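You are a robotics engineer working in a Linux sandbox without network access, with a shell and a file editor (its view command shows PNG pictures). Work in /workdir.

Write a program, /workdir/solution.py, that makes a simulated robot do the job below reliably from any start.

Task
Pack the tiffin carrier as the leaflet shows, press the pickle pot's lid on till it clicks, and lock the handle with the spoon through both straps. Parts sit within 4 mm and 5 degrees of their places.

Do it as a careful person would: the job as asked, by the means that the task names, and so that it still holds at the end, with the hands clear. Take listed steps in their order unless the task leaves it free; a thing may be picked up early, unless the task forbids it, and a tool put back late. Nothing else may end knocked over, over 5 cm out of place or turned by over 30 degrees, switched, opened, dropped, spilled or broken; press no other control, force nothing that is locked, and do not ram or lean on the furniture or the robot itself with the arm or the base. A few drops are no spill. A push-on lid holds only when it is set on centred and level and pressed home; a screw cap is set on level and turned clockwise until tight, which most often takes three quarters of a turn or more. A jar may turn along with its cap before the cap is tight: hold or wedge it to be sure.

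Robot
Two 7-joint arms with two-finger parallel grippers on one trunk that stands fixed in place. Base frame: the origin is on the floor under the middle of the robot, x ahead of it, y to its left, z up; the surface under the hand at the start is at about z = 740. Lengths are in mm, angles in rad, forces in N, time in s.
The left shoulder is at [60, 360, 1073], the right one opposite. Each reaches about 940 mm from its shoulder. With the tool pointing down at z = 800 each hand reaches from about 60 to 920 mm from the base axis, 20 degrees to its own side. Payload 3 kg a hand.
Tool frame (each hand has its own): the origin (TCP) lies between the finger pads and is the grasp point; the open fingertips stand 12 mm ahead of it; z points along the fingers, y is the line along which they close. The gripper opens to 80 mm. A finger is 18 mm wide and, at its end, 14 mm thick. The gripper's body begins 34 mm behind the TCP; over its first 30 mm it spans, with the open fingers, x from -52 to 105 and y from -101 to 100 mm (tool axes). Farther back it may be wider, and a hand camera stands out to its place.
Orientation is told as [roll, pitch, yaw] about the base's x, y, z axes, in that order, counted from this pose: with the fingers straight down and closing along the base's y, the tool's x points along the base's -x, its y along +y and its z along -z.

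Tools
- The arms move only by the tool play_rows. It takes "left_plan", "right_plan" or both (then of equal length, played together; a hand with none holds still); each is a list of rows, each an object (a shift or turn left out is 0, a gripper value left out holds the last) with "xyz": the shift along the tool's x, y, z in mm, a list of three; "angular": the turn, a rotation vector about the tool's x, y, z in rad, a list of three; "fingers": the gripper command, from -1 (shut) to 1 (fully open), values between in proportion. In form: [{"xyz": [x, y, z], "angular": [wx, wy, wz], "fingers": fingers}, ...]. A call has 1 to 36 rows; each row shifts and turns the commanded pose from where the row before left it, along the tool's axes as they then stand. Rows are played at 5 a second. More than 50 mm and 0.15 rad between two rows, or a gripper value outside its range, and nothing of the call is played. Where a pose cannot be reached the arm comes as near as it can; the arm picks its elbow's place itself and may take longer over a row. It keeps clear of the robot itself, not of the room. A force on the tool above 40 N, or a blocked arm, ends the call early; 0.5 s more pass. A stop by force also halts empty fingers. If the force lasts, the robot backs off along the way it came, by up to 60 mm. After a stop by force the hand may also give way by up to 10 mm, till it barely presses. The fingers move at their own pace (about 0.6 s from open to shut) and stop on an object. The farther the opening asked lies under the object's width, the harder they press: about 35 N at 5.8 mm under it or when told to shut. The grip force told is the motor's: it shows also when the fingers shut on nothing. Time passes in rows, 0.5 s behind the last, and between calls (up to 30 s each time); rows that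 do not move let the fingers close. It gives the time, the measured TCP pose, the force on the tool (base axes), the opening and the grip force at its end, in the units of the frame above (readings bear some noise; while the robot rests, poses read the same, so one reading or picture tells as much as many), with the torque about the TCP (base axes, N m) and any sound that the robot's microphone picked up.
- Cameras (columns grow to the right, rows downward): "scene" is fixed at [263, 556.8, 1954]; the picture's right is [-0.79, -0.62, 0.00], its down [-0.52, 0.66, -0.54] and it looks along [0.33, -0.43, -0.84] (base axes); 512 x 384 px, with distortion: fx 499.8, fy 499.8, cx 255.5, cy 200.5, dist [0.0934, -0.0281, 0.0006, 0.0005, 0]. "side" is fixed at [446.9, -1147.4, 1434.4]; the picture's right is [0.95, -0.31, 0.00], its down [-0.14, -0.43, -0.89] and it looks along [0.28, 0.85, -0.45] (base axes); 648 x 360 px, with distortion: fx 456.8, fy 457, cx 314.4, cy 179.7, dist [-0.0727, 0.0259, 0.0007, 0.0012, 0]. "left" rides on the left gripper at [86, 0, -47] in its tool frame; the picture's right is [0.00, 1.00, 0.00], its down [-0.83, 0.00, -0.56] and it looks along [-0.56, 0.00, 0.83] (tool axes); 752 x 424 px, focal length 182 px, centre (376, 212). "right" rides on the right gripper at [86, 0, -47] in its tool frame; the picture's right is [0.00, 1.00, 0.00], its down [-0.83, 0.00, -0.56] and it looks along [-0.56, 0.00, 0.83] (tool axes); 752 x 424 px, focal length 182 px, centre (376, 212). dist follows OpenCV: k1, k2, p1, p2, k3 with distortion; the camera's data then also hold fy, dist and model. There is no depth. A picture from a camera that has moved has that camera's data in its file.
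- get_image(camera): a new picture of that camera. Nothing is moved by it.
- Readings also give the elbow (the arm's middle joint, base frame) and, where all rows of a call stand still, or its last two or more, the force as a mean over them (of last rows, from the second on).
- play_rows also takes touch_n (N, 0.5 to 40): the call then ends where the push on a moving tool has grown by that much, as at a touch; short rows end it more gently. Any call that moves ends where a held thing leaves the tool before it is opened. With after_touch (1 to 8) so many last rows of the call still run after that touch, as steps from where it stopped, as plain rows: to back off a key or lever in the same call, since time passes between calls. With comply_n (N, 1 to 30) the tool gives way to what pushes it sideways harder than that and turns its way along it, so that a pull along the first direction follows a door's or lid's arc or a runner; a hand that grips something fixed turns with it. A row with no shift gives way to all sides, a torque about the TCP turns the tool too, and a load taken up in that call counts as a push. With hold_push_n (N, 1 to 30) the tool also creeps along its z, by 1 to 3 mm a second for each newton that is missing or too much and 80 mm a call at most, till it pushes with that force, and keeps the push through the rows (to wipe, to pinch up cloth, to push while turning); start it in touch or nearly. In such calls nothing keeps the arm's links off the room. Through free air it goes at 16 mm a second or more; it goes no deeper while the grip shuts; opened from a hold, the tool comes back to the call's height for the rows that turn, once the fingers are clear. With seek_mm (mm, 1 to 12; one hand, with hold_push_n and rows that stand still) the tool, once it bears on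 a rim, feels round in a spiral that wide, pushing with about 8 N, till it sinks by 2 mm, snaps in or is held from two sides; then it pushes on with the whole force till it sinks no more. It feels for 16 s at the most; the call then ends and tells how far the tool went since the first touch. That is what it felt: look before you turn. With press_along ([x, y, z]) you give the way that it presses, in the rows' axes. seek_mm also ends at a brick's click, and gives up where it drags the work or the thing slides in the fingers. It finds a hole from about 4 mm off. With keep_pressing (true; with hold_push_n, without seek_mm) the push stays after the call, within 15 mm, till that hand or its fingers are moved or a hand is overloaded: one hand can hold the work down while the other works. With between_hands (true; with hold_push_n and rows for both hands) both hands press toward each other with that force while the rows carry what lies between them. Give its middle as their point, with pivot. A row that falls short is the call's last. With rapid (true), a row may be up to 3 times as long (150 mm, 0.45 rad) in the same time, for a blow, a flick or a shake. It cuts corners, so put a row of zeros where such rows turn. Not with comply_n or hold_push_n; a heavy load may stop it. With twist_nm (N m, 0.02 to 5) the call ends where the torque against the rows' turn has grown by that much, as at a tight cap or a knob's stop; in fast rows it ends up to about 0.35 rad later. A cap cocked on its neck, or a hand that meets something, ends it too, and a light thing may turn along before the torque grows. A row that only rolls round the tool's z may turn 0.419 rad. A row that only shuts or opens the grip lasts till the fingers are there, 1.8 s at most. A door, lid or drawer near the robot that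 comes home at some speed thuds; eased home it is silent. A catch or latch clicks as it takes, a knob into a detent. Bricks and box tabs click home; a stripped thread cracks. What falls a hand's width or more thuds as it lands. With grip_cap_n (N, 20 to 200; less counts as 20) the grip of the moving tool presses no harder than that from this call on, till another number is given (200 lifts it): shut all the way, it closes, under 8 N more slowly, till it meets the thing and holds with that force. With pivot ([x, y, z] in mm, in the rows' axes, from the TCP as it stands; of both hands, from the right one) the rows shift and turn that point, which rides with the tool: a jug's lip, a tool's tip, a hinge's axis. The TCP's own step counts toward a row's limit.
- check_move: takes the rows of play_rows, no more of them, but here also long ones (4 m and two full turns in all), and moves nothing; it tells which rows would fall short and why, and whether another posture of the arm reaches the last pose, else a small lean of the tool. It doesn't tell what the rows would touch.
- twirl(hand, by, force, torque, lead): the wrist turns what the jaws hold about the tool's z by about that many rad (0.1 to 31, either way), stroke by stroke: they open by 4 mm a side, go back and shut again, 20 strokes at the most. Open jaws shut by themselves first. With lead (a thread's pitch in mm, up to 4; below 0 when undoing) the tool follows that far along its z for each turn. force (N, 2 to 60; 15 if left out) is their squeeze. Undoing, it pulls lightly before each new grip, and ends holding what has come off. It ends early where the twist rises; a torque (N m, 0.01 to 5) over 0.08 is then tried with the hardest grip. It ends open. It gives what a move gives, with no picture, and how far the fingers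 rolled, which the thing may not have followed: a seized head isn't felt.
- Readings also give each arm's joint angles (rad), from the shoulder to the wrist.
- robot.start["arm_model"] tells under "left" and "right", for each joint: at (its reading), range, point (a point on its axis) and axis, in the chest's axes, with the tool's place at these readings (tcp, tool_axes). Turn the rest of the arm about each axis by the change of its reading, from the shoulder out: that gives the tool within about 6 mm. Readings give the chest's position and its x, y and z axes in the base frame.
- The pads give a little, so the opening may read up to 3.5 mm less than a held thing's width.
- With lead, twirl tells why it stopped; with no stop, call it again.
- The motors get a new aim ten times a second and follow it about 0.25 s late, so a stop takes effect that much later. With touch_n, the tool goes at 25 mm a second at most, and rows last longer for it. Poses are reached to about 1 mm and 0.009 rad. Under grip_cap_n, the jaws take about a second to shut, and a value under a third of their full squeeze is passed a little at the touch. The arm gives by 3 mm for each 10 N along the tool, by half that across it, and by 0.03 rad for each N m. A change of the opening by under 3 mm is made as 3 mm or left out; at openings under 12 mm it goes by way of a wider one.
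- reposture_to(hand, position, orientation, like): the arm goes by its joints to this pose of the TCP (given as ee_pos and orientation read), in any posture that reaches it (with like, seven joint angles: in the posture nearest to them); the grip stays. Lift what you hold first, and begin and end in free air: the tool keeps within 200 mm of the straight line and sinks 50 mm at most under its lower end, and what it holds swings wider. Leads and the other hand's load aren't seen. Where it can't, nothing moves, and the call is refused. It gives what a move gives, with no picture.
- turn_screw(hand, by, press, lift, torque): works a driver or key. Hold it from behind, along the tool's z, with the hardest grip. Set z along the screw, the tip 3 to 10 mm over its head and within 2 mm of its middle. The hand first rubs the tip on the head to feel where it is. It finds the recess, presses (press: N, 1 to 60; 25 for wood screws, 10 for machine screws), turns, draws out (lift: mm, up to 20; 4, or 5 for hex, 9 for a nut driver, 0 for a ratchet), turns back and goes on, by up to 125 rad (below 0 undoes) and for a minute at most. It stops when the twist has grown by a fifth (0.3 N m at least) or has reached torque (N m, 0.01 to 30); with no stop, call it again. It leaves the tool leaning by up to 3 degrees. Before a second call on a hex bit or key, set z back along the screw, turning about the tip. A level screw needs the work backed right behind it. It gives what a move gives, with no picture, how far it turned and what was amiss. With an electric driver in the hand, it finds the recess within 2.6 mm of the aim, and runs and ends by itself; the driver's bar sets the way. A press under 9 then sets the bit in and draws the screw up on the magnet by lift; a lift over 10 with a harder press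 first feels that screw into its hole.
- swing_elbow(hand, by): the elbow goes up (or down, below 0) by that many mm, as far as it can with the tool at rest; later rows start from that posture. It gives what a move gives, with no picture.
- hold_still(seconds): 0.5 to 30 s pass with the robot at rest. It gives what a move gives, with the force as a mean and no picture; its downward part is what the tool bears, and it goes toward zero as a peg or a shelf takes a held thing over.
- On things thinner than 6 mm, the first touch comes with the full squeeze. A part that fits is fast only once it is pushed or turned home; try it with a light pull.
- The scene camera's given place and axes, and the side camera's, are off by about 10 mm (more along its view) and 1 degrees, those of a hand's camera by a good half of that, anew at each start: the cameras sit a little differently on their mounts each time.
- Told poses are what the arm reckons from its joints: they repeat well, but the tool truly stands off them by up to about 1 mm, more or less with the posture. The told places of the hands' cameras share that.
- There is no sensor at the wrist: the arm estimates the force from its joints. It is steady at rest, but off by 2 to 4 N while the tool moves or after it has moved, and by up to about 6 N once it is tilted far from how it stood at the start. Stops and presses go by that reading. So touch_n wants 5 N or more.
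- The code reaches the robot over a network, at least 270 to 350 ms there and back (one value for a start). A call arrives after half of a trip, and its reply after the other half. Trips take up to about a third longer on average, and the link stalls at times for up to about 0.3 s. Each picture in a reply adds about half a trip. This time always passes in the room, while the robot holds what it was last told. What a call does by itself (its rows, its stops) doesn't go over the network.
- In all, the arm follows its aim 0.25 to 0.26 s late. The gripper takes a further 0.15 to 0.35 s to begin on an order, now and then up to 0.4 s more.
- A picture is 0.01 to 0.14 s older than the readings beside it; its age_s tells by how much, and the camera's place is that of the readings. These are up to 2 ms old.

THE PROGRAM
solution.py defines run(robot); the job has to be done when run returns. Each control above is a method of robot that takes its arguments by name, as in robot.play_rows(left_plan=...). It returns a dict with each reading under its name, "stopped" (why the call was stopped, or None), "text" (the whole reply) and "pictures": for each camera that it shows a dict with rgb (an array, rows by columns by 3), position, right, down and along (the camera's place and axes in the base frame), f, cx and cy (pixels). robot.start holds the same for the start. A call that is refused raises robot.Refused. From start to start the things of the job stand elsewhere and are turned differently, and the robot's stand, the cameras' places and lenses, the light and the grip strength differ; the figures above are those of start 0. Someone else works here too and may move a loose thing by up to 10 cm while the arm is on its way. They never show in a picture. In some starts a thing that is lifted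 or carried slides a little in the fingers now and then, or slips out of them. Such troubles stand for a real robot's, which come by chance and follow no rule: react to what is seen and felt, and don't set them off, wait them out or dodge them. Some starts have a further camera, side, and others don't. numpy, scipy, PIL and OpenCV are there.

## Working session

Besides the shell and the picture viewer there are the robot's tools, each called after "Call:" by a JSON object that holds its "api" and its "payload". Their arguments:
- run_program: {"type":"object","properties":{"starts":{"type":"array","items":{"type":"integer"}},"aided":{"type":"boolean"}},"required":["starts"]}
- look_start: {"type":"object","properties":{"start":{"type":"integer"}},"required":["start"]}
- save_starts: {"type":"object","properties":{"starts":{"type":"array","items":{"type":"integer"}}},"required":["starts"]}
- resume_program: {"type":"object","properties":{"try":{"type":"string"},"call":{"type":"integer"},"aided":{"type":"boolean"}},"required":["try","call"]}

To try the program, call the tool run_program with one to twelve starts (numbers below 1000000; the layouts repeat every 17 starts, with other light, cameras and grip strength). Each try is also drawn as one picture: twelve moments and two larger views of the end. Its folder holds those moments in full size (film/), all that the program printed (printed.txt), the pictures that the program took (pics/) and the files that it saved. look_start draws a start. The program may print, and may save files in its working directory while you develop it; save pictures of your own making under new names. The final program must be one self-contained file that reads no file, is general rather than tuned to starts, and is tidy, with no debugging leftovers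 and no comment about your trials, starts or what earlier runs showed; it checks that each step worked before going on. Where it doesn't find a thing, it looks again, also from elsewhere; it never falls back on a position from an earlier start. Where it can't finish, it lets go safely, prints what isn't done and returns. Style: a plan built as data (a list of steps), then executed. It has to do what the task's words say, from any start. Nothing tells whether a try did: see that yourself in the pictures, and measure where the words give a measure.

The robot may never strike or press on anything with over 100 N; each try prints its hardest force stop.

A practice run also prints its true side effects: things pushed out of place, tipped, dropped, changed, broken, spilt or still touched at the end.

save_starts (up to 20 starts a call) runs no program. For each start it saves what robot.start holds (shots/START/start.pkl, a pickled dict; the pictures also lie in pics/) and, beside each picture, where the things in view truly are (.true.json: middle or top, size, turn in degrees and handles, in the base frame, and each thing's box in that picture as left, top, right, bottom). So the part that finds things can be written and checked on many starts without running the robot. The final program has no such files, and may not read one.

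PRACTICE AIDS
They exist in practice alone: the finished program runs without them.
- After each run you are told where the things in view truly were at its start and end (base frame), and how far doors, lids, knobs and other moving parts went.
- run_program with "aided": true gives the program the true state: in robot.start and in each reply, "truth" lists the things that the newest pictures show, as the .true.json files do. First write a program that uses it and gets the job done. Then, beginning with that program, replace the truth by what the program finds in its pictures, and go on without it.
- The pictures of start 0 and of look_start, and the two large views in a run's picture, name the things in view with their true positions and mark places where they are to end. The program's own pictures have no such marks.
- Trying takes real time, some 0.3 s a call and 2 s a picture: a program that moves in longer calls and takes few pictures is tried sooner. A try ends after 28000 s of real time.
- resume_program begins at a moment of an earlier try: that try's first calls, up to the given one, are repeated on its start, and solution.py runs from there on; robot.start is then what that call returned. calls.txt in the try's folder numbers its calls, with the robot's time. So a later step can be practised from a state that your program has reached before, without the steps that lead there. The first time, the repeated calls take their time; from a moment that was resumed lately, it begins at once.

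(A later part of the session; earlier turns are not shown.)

```bash
cd /workdir && cat src/60_packer.py | sed -n 1,330p
```

```text
# ---------------------------------------------------------------- the work

TABLE = 740.0
WORK_AREA = (450, -750), (1150, 750)
OVERHEAD = 250.0
# x, y, z, yaw and lean of the left tool for the first views; the right one mirrors them.
SURVEY = [(600, 200, 1080, 0, 0), (700, 250, 1020, -60, 0), (650, 100, 1030, 0, -20),
          (640, 230, 1020, 60, 0), (560, 300, 1020, 0, 20), (690, 200, 1030, -90, -20)]
ATTEMPTS = 10


def seated(part, seat, place):
    off = inverse(seat) @ place
    turned = part.turns != ROUND and abs(yaw_of(off)) > rad(5)
    return norm(off[:2, 3]) < 3.5 and abs(off[2, 3]) < 3.5 and tilt_of(off) < rad(3.5) and not turned


class Packer:
    """The robot at work: what it knows of the table, what it holds and what it can do."""

    def __init__(self, robot):
        self.arms = [Arm(robot, "left"), Arm(robot, "right")]
        self.layout = Layout(TABLE)
        self.load = None        # the transfer under way
        self.locking = None     # the transfer that brings the spoon to the straps
        self.astray = []        # parts that are not where the layout has them
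        self.setbacks = 0       # how often the step under way has failed

    # Moving.

    def go(self, arm, target):
        """Move an arm through the room.  A frame that has gone astray may stand anywhere near its last place."""
        layout = self.layout
        if FRAME in self.astray:
            layout = replace(layout, fixtures=layout.fixtures + [column(165, STRAP_TOP).at(layout.places[FRAME])])
        if self.load:
            part, held = self.load.part, inverse(self.load.grip)
            poses = way(arm, target, layout, [part], load_balls(part, held) if arm is self.load.arm else NOTHING)
        else:
            poses = way(arm, target, layout)
        self.expect_free(arm.play(poses))

    @staticmethod
    def expect_free(stopped):
        if stopped:
            raise Trouble(f"a move ended early ({stopped})")

    def park(self, arm):
        if gap(arm.aim, arm.home)[0] > 20:
            self.go(arm, arm.home)
            if arm.wound:
                arm.unwind()

    def other(self, arm):
        return self.arms[arm is self.arms[0]]

    def rise(self, arm, height, spare=6.0):
        """Up, till the TCP is this high over the table, and back only as far as the arm's reach demands."""
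        target = within_reach(arm, raised(arm.aim, self.layout.table + height), spare)
        self.expect_free(arm.move(target, pace=STEADY))

    # Finding things.

    def calibrate(self, arm):
        """Views of the table, from which the arm also learns how its camera sits."""
        self.park(self.other(arm))
        views, readings = [], []
        for aside, needed in ((0, 0.4), (50, 0.25)):
            for x, y, z, yaw, lean in SURVEY:
                self.go(arm, tool_pose((x - aside, arm.side * (y + aside), z), arm.side * rad(yaw), rad(lean)))
                views.append(arm.look())
                readings.append(arm.tool)
            shift = pose(told_shift(views, readings))
            for view in views:
                view.tool = view.tool @ inverse(shift)
            arm.told_mount, arm.aim = shift @ arm.told_mount, views[-1].tool
            mount = calibrate_mount(views, needed)
            if mount is not None:
                arm.mount = mount
                return views
        raise Trouble(f"the views of the {arm.name} camera disagree")

    def views_of(self, x, y):
        """Views of a point of the table from three sides."""
        point = np.array([x, y, self.layout.table])
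        arm = min(self.arms, key=lambda arm: norm(arm.shoulder - point))
        self.park(self.other(arm))
        arm.play([arm.aim], 80)
        away, views = point - arm.shoulder, []
        for turn, elevation in ((0, 70), (-50, 55), (50, 55)):
            tool = look_pose(point, 330, np.arctan2(away[1], away[0]) + rad(turn), rad(elevation))
            self.go(arm, within_reach(arm, raised(tool, self.layout.table + OVERHEAD), 20))
            views.append(arm.look())
        return views

    def outline(self, part):
        return carrier_outline(self.layout.packed) if part is FRAME else part.outline

    def spot(self, part, chart, fallen=False):
        """Whether the chart shows the part, upright or perhaps fallen over.  If so, its place is noted."""
        ways = [(form, self.layout.table + height) for form in forms(part) for height in form.heights]
        found = []
        for form, height in ways if fallen else ways[:1]:
            fit = detect(form, self.outline(form), chart, height)
            if fit:
                found.append((fit.share, form, upright((*fit.place[:2, 3], height), yaw_of(fit.place))))
        if found:
            _, form, place = max(found, key=lambda find: find[0])
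            if fallen:
                place = as_it_lies(form, self.outline(form), nearest_views(chart.views, place[:3, 3]), place)
            self.layout = self.layout.moved(form, place)
        return bool(found)

    def search(self, part):
        """Look for a part round where it was last, then from other places all over the table."""
        if self.layout.form_of(part):
            last = self.layout.places[self.layout.form_of(part)][:2, 3]
            views = self.views_of(*last)
            if self.spot(part, Chart(views, last - 230, last + 230), True) or self.spot_in_frame(part, views):
                return
        for x in (720, 860):
            views = [view for y in (450, 150, -150, -450) for view in self.views_of(x, y)]
            if self.spot(part, Chart(views, *WORK_AREA), True):
                return
        raise Trouble(f"the {part.name} is not to be seen")

    def spot_in_frame(self, part, views):
        """Whether the views show the part at its seat, or nearly.  If so, that is noted."""
        if part is FRAME:
            return False
        seat = self.layout.seat(part)
        fit = self.locate(part, views, seat)
        if fit.share < 0.62 or (part is LID and not shows_knob(views, fit.place)):
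            return False
        self.layout = self.layout.packing(part) if seated(part, seat, fit.place) else self.layout.moved(part, fit.place)
        return True

    def locate(self, part, views, guess):
        """The fit of a part that may lie askew, leaving out what the straps hide."""
        if self.layout.in_frame(part, guess):
            straps = [carry(self.layout.places[FRAME], cloud) for cloud in FRAME.body()[1:]]
            views = [view.past([carry(inverse(view.tool), strap) for strap in straps]) for view in views]
        return fit_pose(part.outline, views, guess, (3, 3, 4, 0.08, 0.08, 0 if part.turns == ROUND else 0.08))

    def lost(self, part, why):
        if forms(part)[0] not in self.astray:
            self.astray.append(forms(part)[0])
        return Trouble(f"the {part.name} {why}")

    # Taking and carrying.

    def close_in(self, move, opening):
        """Bring the open fingers round a part, looking again at each height.  Returns where the part is."""
        arm, part, place, views = move.arm, move.part, move.source, []
        askew = self.layout.in_frame(part, place) or tilt_of(place) > rad(1) or self.setbacks > 1
        play = (6, 6, 2, *[0.04 * askew] * 2, 0 if part.turns == ROUND else 0.08)
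        self.park(self.other(arm))
        if arm.wound:
            self.park(arm)
        arm.play([arm.aim], opening)
        for height in (110, 45, 0):
            tool = shifted(place @ move.grip, height * Z)
            if not views:
                self.go(arm, within_reach(arm, tool))
            elif arm.move(tool, pace=STEADY if height else SLOW, **{} if height else {"touch_n": 8}):
                if gap(arm.tool, tool)[0] > 4:
                    self.layout.failed.append((arm, move.hold))
                    raise self.lost(part, "could not be reached")
            views.append(arm.look())
            fit = fit_pose(part.outline, views, place, play)
            edge_on = views[-1].eye[2] < place[2, 3] + 16       # such a view cannot confirm a flat part
            still_there = edge_on or confirms(views[-1], part.outline, fit.place)
            if displacement(part, fit.place, place) > 12 or not still_there:
                if self.setbacks > 1:
                    self.layout.failed.append((arm, move.hold))
                raise self.lost(part, "is not where it was")
            place = pose((*fit.place[:2, 3], place[2, 3]), fit.place[:3, :3])
            if part in forms(POT_LID) and pot_lid_by_shade(views, fit.place) is not part:
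                self.layout = self.layout.moved(pot_lid_by_shade(views, fit.place), place)
                raise Trouble("the pot lid lies the other way up")
        self.layout = self.layout.moved(part, place)
        return place

    def slide(self, part):
        """Slide a part that no hand can grip to where one can."""
        move = self.layout.pull(self.arms, part)
        if not move:
            raise Trouble(f"no arm can bring the {part.name} to its place")
        arm, place = move.arm, self.close_in(move, 80)
        way = unit((move.target - move.source)[:3, 3] * (1, 1, 0))
        arm.move(shifted(arm.aim, -move.hold.sink * Z), pace=CREEP, touch_n=6.5)
        arm.move(shifted(arm.aim, (SLIDE + 5) * way), pace=Pace(3, 0.01), touch_n=15)
        arm.move(shifted(arm.aim, 8 * Z - 5 * way), pace=SLOW)
        self.layout = self.layout.moved(part, shifted(place, SLIDE * way))
        self.rise(arm, 120)
        self.search(forms(part)[0])

    def take(self, move):
        """Grip a part and lift it a little."""
        arm, part = move.arm, move.part
        place = self.close_in(move, part.gape)
        arm.shut_on(part)
        self.load = replace(move, source=place)
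        self.expect_held()
        self.expect_free(arm.move(shifted(arm.aim, 14 * Z), pace=SLOW))
        self.measure_grip()
        if displacement(part, inverse(self.load.grip), inverse(move.grip)) > 6 + self.setbacks / 2:
            raise Trouble(f"the {part.name} has slid in the fingers")

    def expect_held(self):
        if not self.load.arm.grips(self.load.part.width):
            raise Trouble(f"the {self.load.part.name} is not in the fingers")

    def measure_grip(self, noise=0.0):
        """Look how the load lies in the fingers.

        Returns the view and whether the load has moved by more than the noise; only then is its grip changed.
        """
        load = self.load
        self.expect_held()
        view, held, slid = load.arm.look(), inverse(load.grip), False
        if load.part is not SPOON:
            fit = held_pose(load.part, view, held)
            if fit.share < 0.3:
                raise Trouble(f"the {load.part.name} hangs askew in the fingers")
            slid = displacement(load.part, fit.place, held) > noise
            if slid:
                held, load.grip = fit.place, inverse(fit.place)
        return view.past([carry(held, cloud) for cloud in load.part.body()]), slid

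    def bring(self, place, pace=SLOW):
        """Move the load straight to a pose.  Returns whether it met something on the way."""
        stopped = self.load.arm.move(place @ self.load.grip, pace=pace, touch_n=6.5)
        self.expect_held()
        return bool(stopped)

    def let_go(self, target):
        """Lower the load till it stands, open the fingers and withdraw them.  Returns where it is seen to be."""
        arm, part = self.load.arm, self.load.part
        self.bring(shifted(target, -7 * Z), CREEP)
        down, self.load = arm.aim, None
        self.layout = self.layout.moved(part, target)
        for attempt in range(3):
            if attempt:     # it may cling to a finger
                arm.move(down, pace=SLOW, touch_n=6.5)
                arm.shut_on(part)
            arm.set_opening(part.gape)
            self.expect_free(arm.move(shifted(down, 14 * Z), pace=SLOW))
            views = [arm.look()]
            fit = self.locate(part, views, target)
            if fit.share > 0.4 and fit.place[2, 3] < target[2, 3] + 8:
                break
        height = down[2, 3] - self.layout.table
        for rise in (40, max(75, OVERHEAD - height) if self.layout.in_frame(part, target) else 75):
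            self.rise(arm, height + rise)
            views.append(arm.look())
        fit = self.locate(part, views, target)
        if fit.share < 0.45:
            raise self.lost(part, "is not where it was set down")
        return fit.place

    def set_on_table(self, target):
        arm, part = self.load.arm, self.load.part
        self.go(arm, shifted(target, 14 * Z) @ self.load.grip)
        with contextlib.suppress(Trouble):
            self.measure_grip()
        self.bring(shifted(target, 7 * Z))
        place = self.let_go(target)
        self.layout = self.layout.moved(part, upright((*place[:2, 3], target[2, 3]), yaw_of(place)))

    # Turning a fallen part over.

    def hand_over(self):
        """Pass the load through the air to the other hand, which takes it the right way up."""
        giver, part = self.load.arm, forms(self.load.part)[0]
        taker = self.other(giver)
        cost, giving, taking, hold = meeting(self.load.part, self.load.grip, giver, taker)
        if not np.isfinite(cost):
            raise Trouble(f"the {taker.name} hand cannot get at the {part.name}")
        tools = {giver: giving, taker: taking}
        taker.play([taker.aim], part.gape)
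        for arm, tool in tools.items():
            self.go(arm, pointing_down(drawn_back(tool, APART)))
        try:
            for arm, tool in tools.items():
                self.expect_free(arm.move(drawn_back(tool, APART), drawn_back(tool, 30), pace=STEADY))
                self.expect_free(arm.move(tool, pace=SLOW, touch_n=10))
            taker.shut_on(part)
            if not taker.grips(part.width):
                raise Trouble(f"the {taker.name} hand has missed the {part.name}")
            self.layout = self.layout.moved(part, self.load.source)
            self.load = replace(self.load, part=part, arm=taker, hold=hold, grip=hold.grip, source=None)
        finally:
            self.part_hands(tools)

    def part_hands(self, tools):
        """Open the empty hand, draw both hands back from the poses in which they meet and point them down."""
        arms = [self.other(self.load.arm), self.load.arm]
        arms[0].set_opening(max(arms[0].opening + 14, 26))
        for distance, arm in itertools.product((50, APART), arms):
            way_out = distance - gap(arm.aim, tools[arm])[0]
            if way_out > 5:
                self.expect_free(arm.move(drawn_back(arm.aim, way_out), pace=STEADY))
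        for arm in arms:
            self.expect_free(arm.move(pointing_down(arm.aim), pace=STEADY))
        self.park(arms[0])

    def plan_for(self, part):
        """The next transfer of a part.  First it is stood up if it has fallen, and slid if it is out of reach."""
        for _ in range(5):
            form = self.layout.form_of(part)
            move = (self.layout.next_transfer if form is part else self.layout.pick_up)(self.arms, form)
            if not move:
                self.slide(form)
            elif form is part:
                return move
            else:
                self.take(move)
                self.hand_over()
                self.measure_grip()
                self.put_back()
        raise Trouble(f"no arm can get at the {part.name}")

    # Setting parts in.

    def gauge(self, views, target):
        """The load's seat as these views show it, from the frame or from the part that takes it.

        The uppermost tier may stand off the frame's axis.  The next one then goes halfway back to that axis,
        and what must meet the straps goes by the frame alone.
```

```bash
cd /workdir && cat src/60_packer.py | sed -n 330,630p; cat src/70_plan.py
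```

```text
        and what must meet the straps goes by the frame alone.
        """
        layout, part = self.layout, self.load.part
        base = {POT: SALAD, POT_LID: POT}.get(part, FRAME)
        guess = shifted(layout.place(base), (target - layout.seat(part))[:3, 3])
        fit = fit_around(self.outline(base), views, guess, (4, 4, 2, 0, 0, 0.04 * (base is FRAME)))
        if fit.share < 0.4 or norm((fit.place - guess)[:3, 3]) > 10:
            raise self.lost(FRAME, "is not where it was")
        place = fit.place
        if base is FRAME:
            bare = fit_pose(carrier_outline(layout.packed, bare=True), views, place, (2, 2, 0, 0, 0, 0.03))
            if bare.share > 0.45:
                place = between(place, bare.place, 0.5 if part.turns == ROUND else 1)
        seen = upright((*place[:2, 3], guess[2, 3]), yaw_of(place))
        if base is FRAME:
            self.layout = layout.moved(FRAME, seen)
        return seen @ inverse(guess) @ target

    def line_up(self, target, clear):
        """Look into the frame from beside and from above, and hold the load over its seat.  Returns the seat."""
        arm = self.load.arm
        over = shifted(target, (clear + 6) * Z) @ self.load.grip
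        off_axis = inverse(self.load.grip)[1, 3]
        side = np.sign(off_axis if abs(off_axis) > 20 else np.dot(over[:3, 1], (arm.aim - over)[:3, 3]) or 1)
        self.go(arm, within_reach(arm, over @ pose(70 * side * Y)))
        views = [self.measure_grip()[0]]
        for height in (clear + 6, clear):
            target = self.gauge(views, target)
            self.expect_free(arm.move(shifted(target, height * Z) @ self.load.grip, pace=STEADY))
            views.append(self.measure_grip(2.5)[0])
        return self.gauge(views, target)

    def lower(self, target, clear):
        """Let the load down between the straps, stage by stage.  Returns whether it has at most brushed them."""
        for height in [clear - depth for depth in (12, 28, 46, 66, 116) if clear - depth > 15] + [9]:
            for last_try in (False, True):
                touched = self.bring(shifted(target, height * Z))
                if self.measure_grip(3.5)[1] or (touched and last_try):
                    return False
                if not touched:
                    break
        return True

    def set_in(self, target):
        """Bring the load over the frame, line it up and lower it into its seat."""
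        arm, part = self.load.arm, self.load.part
        clear = self.layout.table + STRAP_TOP + 6 - target[2, 3]
        for _ in range(3):
            target = self.line_up(target, clear)
            height = arm.aim[2, 3] - self.layout.table
            if self.lower(target, clear):
                place = self.let_go(target)
                if not seated(part, target, place):
                    self.layout = self.layout.moved(part, place)
                    raise Trouble(f"the {part.name} is not seated")
                self.layout = self.layout.packing(part)
                return
            self.rise(arm, height + 6)
        raise Trouble(f"the {part.name} does not go in")

    # Threading the spoon.

    def watch(self, watcher, poses, frame):
        """Measure straps and spoon.  Returns the frame's pose and the watcher's last view."""
        views = []
        if gap(watcher.aim, poses[-1])[0] < gap(watcher.aim, poses[0])[0]:
            poses = poses[::-1]
        for tool in poses:
            self.go(watcher, tool)
            views.append(watcher.look())
        head = fit_along(head_outline, views, frame, (4, 4, 3, 0, 0, 0.04))
        if head.share < 0.35:
            raise self.lost(FRAME, "is not where it was")
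        straps = fit_pose(straps_outline, views, head.place, (2, 2, 0, 0, 0, 0.02), (2, 1.5, 1.5))
        behind = self.measure_grip()[0]
        spoon = held_spoon(views, behind, straps.place, self.load)
        if spoon.share < 0.4:
            raise Trouble("the spoon hangs askew in the fingers")
        self.load.grip = inverse(spoon.place) @ behind.tool
        return straps.place, views[-1]

    def thread(self, watcher, frame, view):
        """Push the spoon through both slots, as long as the carrier stands still.  Returns whether it is through."""
        holder = self.load.arm

        def carrier(view):
            return (inverse(frame) @ fit_along(head_outline, [view], frame, (4, 0, 0, 0, 0, 0)).place)[0, 3]

        def slide_to(tip):
            """Returns whether the hand has met something, and how far the carrier has come toward it."""
            stopped = holder.move(spoon_pose(frame, tip) @ self.load.grip, pace=Pace(3, 0.01), touch_n=6.5)
            self.expect_held()
            holder.look()
            return stopped, carrier(watcher.look()) - at_rest

        at_rest = carrier(view)
        for tip in (65, 56, 46, 20, -20, -55, -64, -74, -88):
            stopped, moved = slide_to(tip)
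            if stopped or abs(moved) > 2:
                break
        else:
            return True
        depth = gap(holder.aim, spoon_pose(frame, 80) @ self.load.grip)[0]
        for tip in np.arange(80, 80 - depth, -18)[::-1]:
            if slide_to(tip)[1] > 8:
                holder.set_opening(SPOON.gape)
                raise self.lost(FRAME, "sticks to the spoon")
        return False

    # The steps of the plan.

    def survey(self):
        views = [view for arm in self.arms for view in self.calibrate(arm)]
        chart = Chart(views, *WORK_AREA)
        self.spot(LEAFLET, chart)
        for part in [FRAME] + CONTENTS:
            if not self.spot(part, chart):
                self.search(part)
        self.layout.fixtures = [SPOON_REST.at(self.layout.places[SPOON])]
        footprints = np.vstack([solid.underside() for solid in self.layout.solids(LEAFLET)])
        self.layout.worktop = cv2.convexHull(footprints[:, :2].astype(np.float32))[:, 0]

    def place_frame(self):
        move = self.layout.frame_move(self.arms)
        if move:
            self.take(move)
            self.set_on_table(move.target)

    def pack(self, part):
        for _ in range(4):
            if part in self.layout.packed:
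                return
            move = self.plan_for(part)
            self.take(move)
            (self.set_in if self.layout.in_frame(part, move.target) else self.set_on_table)(move.target)
        if part not in self.layout.packed:
            raise Trouble(f"the {part.name} has not come to its place")

    def press(self, part):
        """Press with both fingertips, harder and harder, till the lid clicks.  They also keep the pot centred."""
        self.pack(part)
        if self.clicked():
            return
        options = []
        for arm, hold in itertools.product(self.arms, part.holds):
            grip = pose((0, 0, part.solids[0].top + FINGERTIP), hold.grip[:3, :3])
            place, cost = self.layout.stance(arm, part, grip, self.layout.seat(part))
            options.append((cost + 3 * hold.cost + gap(arm.aim, place @ grip)[0] / 100, arm, grip, place))
        _, arm, grip, place = min(options, key=lambda option: option[0])
        self.park(self.other(arm))
        views = []
        for height in (70, 25):
            self.go(arm, shifted(place @ grip, height * Z))
            arm.set_opening(14)
            views.append(arm.look())
            fit = fit_pose(part.outline, views, place, (4, 4, 2, 0, 0, 0))
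            if not confirms(views[-1], part.outline, fit.place):
                raise self.lost(FRAME, "is not where it was")
        tool = pose((*fit.place[:2, 3], place[2, 3]), place[:3, :3]) @ grip
        middle = fit_pose(self.outline(FRAME), views, self.layout.places[FRAME], (4, 4, 2, 0, 0, 0.04)).place
        arm.move(shifted(tool, 7 * Z), pace=SLOW, touch_n=6.5)
        arm.move(shifted(tool, -6 * Z), pace=CREEP, touch_n=6.5)
        goal = shifted(arm.look().tool, (middle - fit.place)[:3, 3])
        for force in (10, 15, 20, 25, 30, 30):
            if not self.clicked():
                centred = shifted(arm.aim, np.clip((goal - arm.aim)[:3, 3], -1.5, 1.5) * (1, 1, 0))
                arm.play([centred] * 6, hold_push_n=force, press_along=(-Z @ tool[:3, :3]).tolist())
                arm.look()
        arm.move(shifted(arm.aim, 25 * Z), pace=STEADY)
        arm.look()
        self.rise(arm, tool[2, 3] - self.layout.table + 45)
        if not self.clicked():
            self.layout = self.layout.moved(part, fit.place).unpacking(part)
            raise Trouble(f"the {part.name} does not click")

    def clicked(self):
        return any(sound in arm.sounds for arm in self.arms for sound in ("snap", "click"))

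    def lock(self, part):
        """One hand threads the spoon through the straps while the other one's camera watches."""
        if part in self.layout.packed:
            return
        move = self.plan_for(part)
        self.locking, holder, watcher = move, move.arm, self.other(move.arm)
        frame = move.target @ inverse(part.seat)
        self.layout = self.layout.moved(FRAME, frame)
        self.take(move)
        self.go(holder, within_reach(holder, spoon_pose(frame, 110) @ self.load.grip))
        frame = self.gauge([self.measure_grip()[0]], move.target) @ inverse(part.seat)
        self.bring(spoon_pose(frame, 80))
        tools = np.array([spoon_pose(frame, tip) @ self.load.grip for tip in (80, -88)])
        poses = self.layout.watch_poses(watcher, frame, STRAP_AT, holder, tools)
        if len(poses) < 2:
            self.layout.failed.append((holder, move.hold))
            raise Trouble("the other hand has no room to watch the spoon")
        watcher.play([watcher.aim], 80)
        for allowed in (1.5, 1.5, 2, 2.5, 3, 3.5):
            frame, view = self.watch(watcher, poses, frame)
            if displacement(part, holder.aim @ inverse(self.load.grip), spoon_pose(frame, 80)) > allowed:
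                self.bring(spoon_pose(frame, 80))
            elif self.thread(watcher, frame, view):
                break
        else:
            raise Trouble("the spoon does not go through the straps")
        self.park(watcher)
        self.layout, self.load = self.layout.packing(part), None
        holder.set_opening(part.gape)
        self.rise(holder, OVERHEAD)

    def settle(self, part):
        """Look at the threaded spoon from above.  If it is off its place, take it again and slide it there."""
        self.lock(part)
        arm, grip = self.locking.arm, self.locking.hold.grip
        for allowed in (1.5, 2, 2.5, 3):
            views = []
            for ahead in (45, 0):
                tool = raised(self.layout.seat(part) @ pose(-ahead * X) @ grip, self.layout.table + OVERHEAD)
                self.go(arm, within_reach(arm, tool))
                views.append(arm.look())
            seat = fit_along(head_outline, views, self.layout.places[FRAME], (4, 4, 3, 0, 0, 0.04)).place @ part.seat
            fit = fit_along(bowl_outline, views, seat, (4, 2, 0.5, 0, 0, 0))
            if fit.share < 0.45:
                self.layout = self.layout.unpacking(part)
                raise self.lost(part, "is not in the straps")
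            beyond = (inverse(seat) @ fit.place)[0, 3]
            if abs(beyond) < allowed:
                return
            self.expect_free(arm.move(fit.place @ grip, pace=SLOW, touch_n=8))
            arm.shut_on(part)
            arm.move(fit.place @ pose(-beyond * X) @ grip, pace=CREEP)
            arm.set_opening(part.gape)
            self.rise(arm, OVERHEAD)
        raise Trouble("the spoon does not stay in its place")

    def withdraw(self):
        for arm in self.arms:
            self.park(arm)

    # After a trouble.

    def put_back(self):
        """Set the load down where it came from, or on the nearest free spot."""
        load = self.load
        places = [] if load.source is None or self.layout.in_frame(load.part, load.source) else [load.source]
        spots = self.layout.free_spots(load.part, 20, 30)[0]
        places += [upright(spot) for spot in spots[np.argsort(norm(spots - load.arm.aim[:3, 3]))]]
        for place in places:
            place, cost = self.layout.stance(load.arm, load.part, load.grip, place)
            if np.isfinite(cost):
                return self.set_on_table(place)
        raise Trouble(f"there is no room for the {load.part.name}")

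    def recover(self):
        """Empty the hands, lift them clear and look for what has gone astray."""
        if self.load:
            arm, part = self.load.arm, self.load.part
            arm.play([arm.aim])
            if arm.grips(part.width):
                self.park(self.other(arm))
                self.put_back()
            else:
                below = arm.aim @ inverse(self.load.grip)
                self.layout = self.layout.moved(part, upright((*below[:2, 3], self.layout.table), yaw_of(below)))
                self.load = None
                self.astray.append(forms(part)[0])
                arm.set_opening(part.gape)
        for arm in self.arms:
            self.rise(arm, OVERHEAD, 25)
        while self.astray:
            self.search(self.astray[0])
            if self.astray.pop(0) is FRAME and not self.layout.packed:
                self.place_frame()

    def carry_out(self, step):
        """Try a step till it has worked.  Returns whether it has."""
        self.setbacks = 0
        while self.setbacks < ATTEMPTS:
            try:
                if self.setbacks:
                    self.recover()
                step.action(self, *step.parts)
                return True
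            except Trouble as trouble:
                print(f"Trying to {step.words}: {trouble}.")
                self.setbacks += 1
        return False

    def give_up(self):
        """Let go of any load as safely as may be and take the hands away."""
        self.astray = []
        for action in (self.recover, self.withdraw):
            try:
                action()
            except Trouble as trouble:
                print(f"While leaving the work: {trouble}.")


# ---------------------------------------------------------------- the plan

@dataclass
class Step:
    words: str
    action: callable
    parts: tuple = ()


PLAN = [
    Step("find the parts", Packer.survey),
    Step("stand the frame where both hands reach it", Packer.place_frame),
    Step("set the rice tin in the frame", Packer.pack, (RICE,)),
    Step("set the curry tin on the rice tin", Packer.pack, (CURRY,)),
    Step("set the salad tin on the curry tin", Packer.pack, (SALAD,)),
    Step("set the pickle pot in the salad tin", Packer.pack, (POT,)),
    Step("lay the pot's lid on the pot", Packer.pack, (POT_LID,)),
    Step("press the pot's lid on till it clicks", Packer.press, (POT_LID,)),
    Step("lay the tiffin lid on the salad tin", Packer.pack, (LID,)),
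    Step("slip the handle over both straps", Packer.pack, (HANDLE,)),
    Step("lock the handle with the spoon through both straps", Packer.lock, (SPOON,)),
    Step("see that the spoon lies in its place", Packer.settle, (SPOON,)),
    Step("take the hands away", Packer.withdraw),
]


def run(robot):
    packer = Packer(robot)
    for number, step in enumerate(PLAN):
        if not packer.carry_out(step):
            packer.give_up()
            print("Not done: " + "; ".join(left.words for left in PLAN[number:]) + ".")
            return
    print("The tiffin carrier is packed and locked.")
```

```bash
cd /workdir && cat src/20_vision.py
```

```text
# ---------------------------------------------------------------- pictures

CAMERA_DIP = np.arctan2(0.5624, 0.8269)
NOMINAL_MOUNT = pose((86, 0, -47), np.array([
    [0, -np.cos(CAMERA_DIP), -np.sin(CAMERA_DIP)],
    [1, 0, 0],
    [0, -np.sin(CAMERA_DIP), np.cos(CAMERA_DIP)]]))


def sample(image, uv):
    """Interpolated values of an image at an array of pixel positions (n x m x 2)."""
    uv = np.nan_to_num(uv).astype(np.float32)
    return cv2.remap(image, uv[..., 0], uv[..., 1], cv2.INTER_CUBIC, borderMode=cv2.BORDER_REPLICATE)


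class View:
    """A hand camera's picture, with the pose of the tool and of the camera."""

    def __init__(self, picture, mount, opening, told_mount):
        axes = np.column_stack([picture["right"], picture["down"], picture["along"]])
        told = pose(picture["position"], Rotation.from_matrix(axes).as_matrix())
        self.tool = told @ inverse(told_mount)
        self.camera = self.tool @ mount
        self.opening = opening
        self.rgb = np.ascontiguousarray(picture["rgb"])
        self.focal = float(picture["f"])
        self.centre = np.array([picture["cx"], picture["cy"]], float) - 0.5
        self.layers = {}
        self.load = []

    @property
    def eye(self):
        return self.camera[:3, 3]

    def moved(self, change):
        """The same view, with the poses of tool and camera told in another frame."""
        other = copy.copy(self)
        other.tool, other.camera = change @ self.tool, change @ self.camera
        return other

    def layer(self, name):
        """The picture as grey, as colour, or as the strength of white, red or blue."""
        if name not in self.layers:
            rgb = self.rgb.astype(np.float32)
            red, green, blue = cv2.split(rgb)
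            self.layers[name] = {"grey": lambda: (red + green + blue) / 3,
                                 "colour": lambda: rgb,
                                 "white": lambda: rgb.min(2),
                                 "red": lambda: red - (green + blue) / 2,
                                 "blue": lambda: blue - (red + green) / 2}[name]()
        return self.layers[name]

    def project(self, points):
        local = carry(inverse(self.camera), points)
        depth = np.where(local[..., 2:] > 5, local[..., 2:], np.nan)
        return local[..., :2] / depth * self.focal + self.centre

    def rays(self, uv):
        """Directions, in the camera's axes, of pixel positions."""
        flat = (np.asarray(uv, float) - self.centre) / self.focal
        return np.concatenate([flat, np.ones_like(flat[..., :1])], -1)

    def inside(self, uv, margin=3):
        height, width = self.rgb.shape[:2]
        return ((uv[..., 0] > margin) & (uv[..., 0] < width - 1 - margin)
                & (uv[..., 1] > margin) & (uv[..., 1] < height - 1 - margin))

    def sees(self, points):
        uv = self.project(points)
        inside = self.inside(uv)
        pixel = np.where(inside[..., None], uv, 0).round().astype(int)
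        return inside & (self.cover()[pixel[..., 1], pixel[..., 0]] == 0)

    def past(self, load):
        """The same view with a load in the way: convex clouds of points in the tool's frame."""
        other = copy.copy(self)
        other.load = load
        return other

    def cover(self):
        """Mask of what the own hand and its load hide."""
        mask = np.zeros(self.rgb.shape[:2], np.uint8)
        for solid in hand_in_picture(self.opening) + self.load:
            uv = self.project(carry(self.tool, solid))
            uv = uv[np.isfinite(uv).all(1)]
            if len(uv) > 2:
                corners = cv2.convexHull(np.clip(uv, -3000, 3000).round().astype(np.int32))
                cv2.fillConvexPoly(mask, corners, 1)
        return cv2.dilate(mask, np.ones((5, 5), np.uint8))


def box_corners(xs, ys, zs):
    return np.array(list(itertools.product(xs, ys, zs)), float)


def drum(radius, low, high):
    """Points that span an upright cylinder."""
    ring = radius * heading(np.linspace(0, 2 * np.pi, 36, endpoint=False))
    return np.vstack([ring + low * Z, ring + high * Z])


def hand_in_picture(opening):
    """The convex parts of the hand that its own camera sees, in the tool's frame."""
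    half = opening / 2
    parts = [box_corners((-22, 22), (-103, 103), (-60, -34))]
    for side in (-1, 1):
        pad = box_corners((-9.5, 9.5), (half - 1, half + 15), (-6, 11))
        shank = np.vstack([box_corners((-11, 11), (half + 8, half + 17), (-5,)),
                           box_corners((-11, 11), (half + 12, half + 28), (-21, -36))])
        parts += [pad * (1, side, 1), shank * (1, side, 1)]
    return parts


@dataclass
class Edges:
    """Points on a thing's edges, in its own frame.

    along and outward are directions at each point.  contrast is +1 where the
    inner side is the brighter in the named layer, -1 where it is the darker and
    0 where either may be.
    """
    points: np.ndarray
    along: np.ndarray
    outward: np.ndarray
    contrast: int = 0
    layer: str = "colour"
    weight: float = 1.0

    def only(self, chosen):
        return Edges(self.points[chosen], self.along[chosen], self.outward[chosen],
                     self.contrast, self.layer, self.weight)

    def at(self, place):
        axes = place[:3, :3].T
        return Edges(carry(place, self.points), self.along @ axes, self.outward @ axes,
                     self.contrast, self.layer, self.weight)


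def merged(outline):
    """The same edges in as few groups as their looks allow."""
    groups = {}
    for edges in outline:
        groups.setdefault((edges.contrast, edges.layer, edges.weight), []).append(edges)
    return [Edges(*(np.vstack([getattr(edges, name) for edges in group]) for name in ("points", "along", "outward")),
                  *look) for look, group in groups.items()]


def line(start, end, outward, spacing=2.0, count=None, **look):
    start, end = np.asarray(start, float), np.asarray(end, float)
    count = count or max(2, round(norm(end - start) / spacing) + 1)
    points = np.linspace(start, end, count)
    return Edges(points, np.tile(unit(end - start), (count, 1)),
                 np.tile(np.asarray(outward, float), (count, 1)), **look)


def circle(radius, height, count=90, **look):
    angles = np.linspace(0, 2 * np.pi, count, endpoint=False)
    return Edges(radius * heading(angles) + height * Z, heading(angles + np.pi / 2), heading(angles), **look)


def edge_profiles(view, edges, reach, cover=None):
    """Strength of the picture's edges across the model's edges (given in the base frame).

    Returns the indices of the points in sight, their pixels and normals, the
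    offsets searched and the strength at each of them.
    """
    uv = view.project(edges.points)
    tangent = unit(view.project(edges.points + 0.3 * edges.along) - uv)
    normal = tangent[:, ::-1] * (1, -1)
    normal *= np.sign(np.sum(normal * (view.project(edges.points + 0.3 * edges.outward) - uv), 1))[:, None]
    seen = np.flatnonzero(view.inside(uv) & np.isfinite(normal).all(1))
    if cover is not None:
        pixel = uv[seen].round().astype(int)
        seen = seen[cover[pixel[:, 1], pixel[:, 0]] == 0]
    uv, tangent, normal = uv[seen], tangent[seen], normal[seen]
    offsets = np.arange(-reach - 1, reach + 1.01, 0.5)
    if not len(seen):
        return seen, uv, normal, offsets[1:-1], np.zeros((0, len(offsets) - 2))
    track = uv[:, None] + offsets[None, :, None] * normal[:, None]
    image = view.layer(edges.layer)
    profile = sum(sample(image, track + k * tangent[:, None]) for k in (-1, 0, 1)) / 3
    slope = profile[:, :-2] - profile[:, 2:]
    if slope.ndim == 3:
        strength = norm(slope) / np.sqrt(3)
    else:
        strength = slope * edges.contrast if edges.contrast else np.abs(slope)
    return seen, uv, normal, offsets[1:-1], strength


def find_edges(view, edges, reach, cover=None, faint=2.5):
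    """For each model point in sight, the picture's edge near it.

    Returns indices, the edge's pixels, the normals there and a trust from 0 to 1.
    """
    seen, uv, normal, offsets, strength = edge_profiles(view, edges, reach, cover)
    middle = strength[:, 1:-1]
    peak = (middle >= strength[:, :-2]) & (middle > strength[:, 2:]) & (middle > faint)
    merit = np.sqrt(np.where(peak, middle, 0)) * np.exp(-0.5 * (offsets[1:-1] / reach) ** 2)
    rows, best = np.arange(len(seen)), merit.argmax(1) + 1
    before, top, after = (strength[rows, best + k] for k in (-1, 0, 1))
    shift = offsets[best] + 0.25 * (before - after) / np.minimum(before - 2 * top + after, -1e-6)
    found = peak[rows, best - 1]
    trust = np.where(found, top / (np.abs(top) + 8), 0)
    return seen, uv + np.where(found, shift, 0)[:, None] * normal, normal, trust


@dataclass
class Fit:
    """A fitted pose, the share of the model's visible edges that the pictures confirm, and their number."""
    place: np.ndarray
    share: float
    count: int


def fit_pose(outline, views, guess, play, reaches=(6, 3, 1.5, 1.5)):
    """Refine a thing's pose till its edges lie on those in the pictures.

    outline(eye) gives the thing's edges as seen from a point of its own frame.
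    play is how far the pose may be off the guess: three shifts and three turns
    in the thing's axes, 0 for what is known.
    """
    free = np.flatnonzero(play)
    stiffness = np.diag(1 / np.square(np.asarray(play, float)[free]))
    covers = [view.cover() for view in views]
    place, misses, trusts, weights = guess, np.zeros(0), np.zeros(0), np.zeros(0)
    for reach in reaches:
        hits = []
        for number, (view, cover) in enumerate(zip(views, covers)):
            for edges in merged(outline(carry(inverse(place), view.eye))):
                seen, uv, normal, trust = find_edges(view, edges.at(place), reach, cover)
                hits.append((np.full(len(seen), number), edges.points[seen], view.rays(uv)[:, :2],
                             normal * view.focal, trust, np.full(len(seen), edges.weight)))
        numbers, points, aims, normals, trusts, weights = (np.concatenate(column) for column in zip(*hits))
        if len(points) < 8:
            return Fit(guess, 0.0, 0)
        for _ in range(5):
            to_camera = np.array([inverse(view.camera) @ place for view in views])[numbers]
            local = np.einsum("nij,nj->ni", to_camera[:, :3, :3], points) + to_camera[:, :3, 3]
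            flat = local[:, :2] / local[:, 2:]
            misses = np.sum((flat - aims) * normals, 1)
            slope = np.column_stack([normals, -np.sum(normals * flat, 1)]) / local[:, 2:]
            slope = np.einsum("ni,nij->nj", slope, to_camera[:, :3, :3])
            slope = np.hstack([slope, np.cross(points, slope)])[:, free]
            say = weights * trusts ** 2 / (1 + (misses / (0.3 * reach)) ** 2)
            off_guess = inverse(guess) @ place
            off_guess = np.r_[off_guess[:3, 3], rotation_vector(off_guess)][free]
            step = np.zeros(6)
            step[free] = -np.linalg.solve(slope.T @ (slope * say[:, None]) + stiffness,
                                          slope.T @ (say * misses) + stiffness @ off_guess)
            place = nudged(place, step)
    confirmed = (trusts > 0.35) & (np.abs(misses) < 0.8)
    return Fit(place, float(np.sum(weights * confirmed) / weights.sum()), int(confirmed.sum()))


def best_fit(outline, views, guess, play, shifts):
    """The best of the fits that begin at these shifts from a guess."""
    return max((fit_pose(outline, views, guess @ pose(shift), play) for shift in shifts), key=lambda fit: fit.share)


def fit_along(outline, views, guess, play):
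    """The fit of a thing that may have been slid some way along its x."""
    return best_fit(outline, views, guess, play, np.arange(-18, 19, 6)[:, None] * X)


def fit_around(outline, views, guess, play):
    """The fit of a thing that may stand a little off to any side, where one of its edges passes for the next."""
    return best_fit(outline, views, guess, play, [0 * X, *3 * heading(rad(np.arange(0, 360, 60)))])
```

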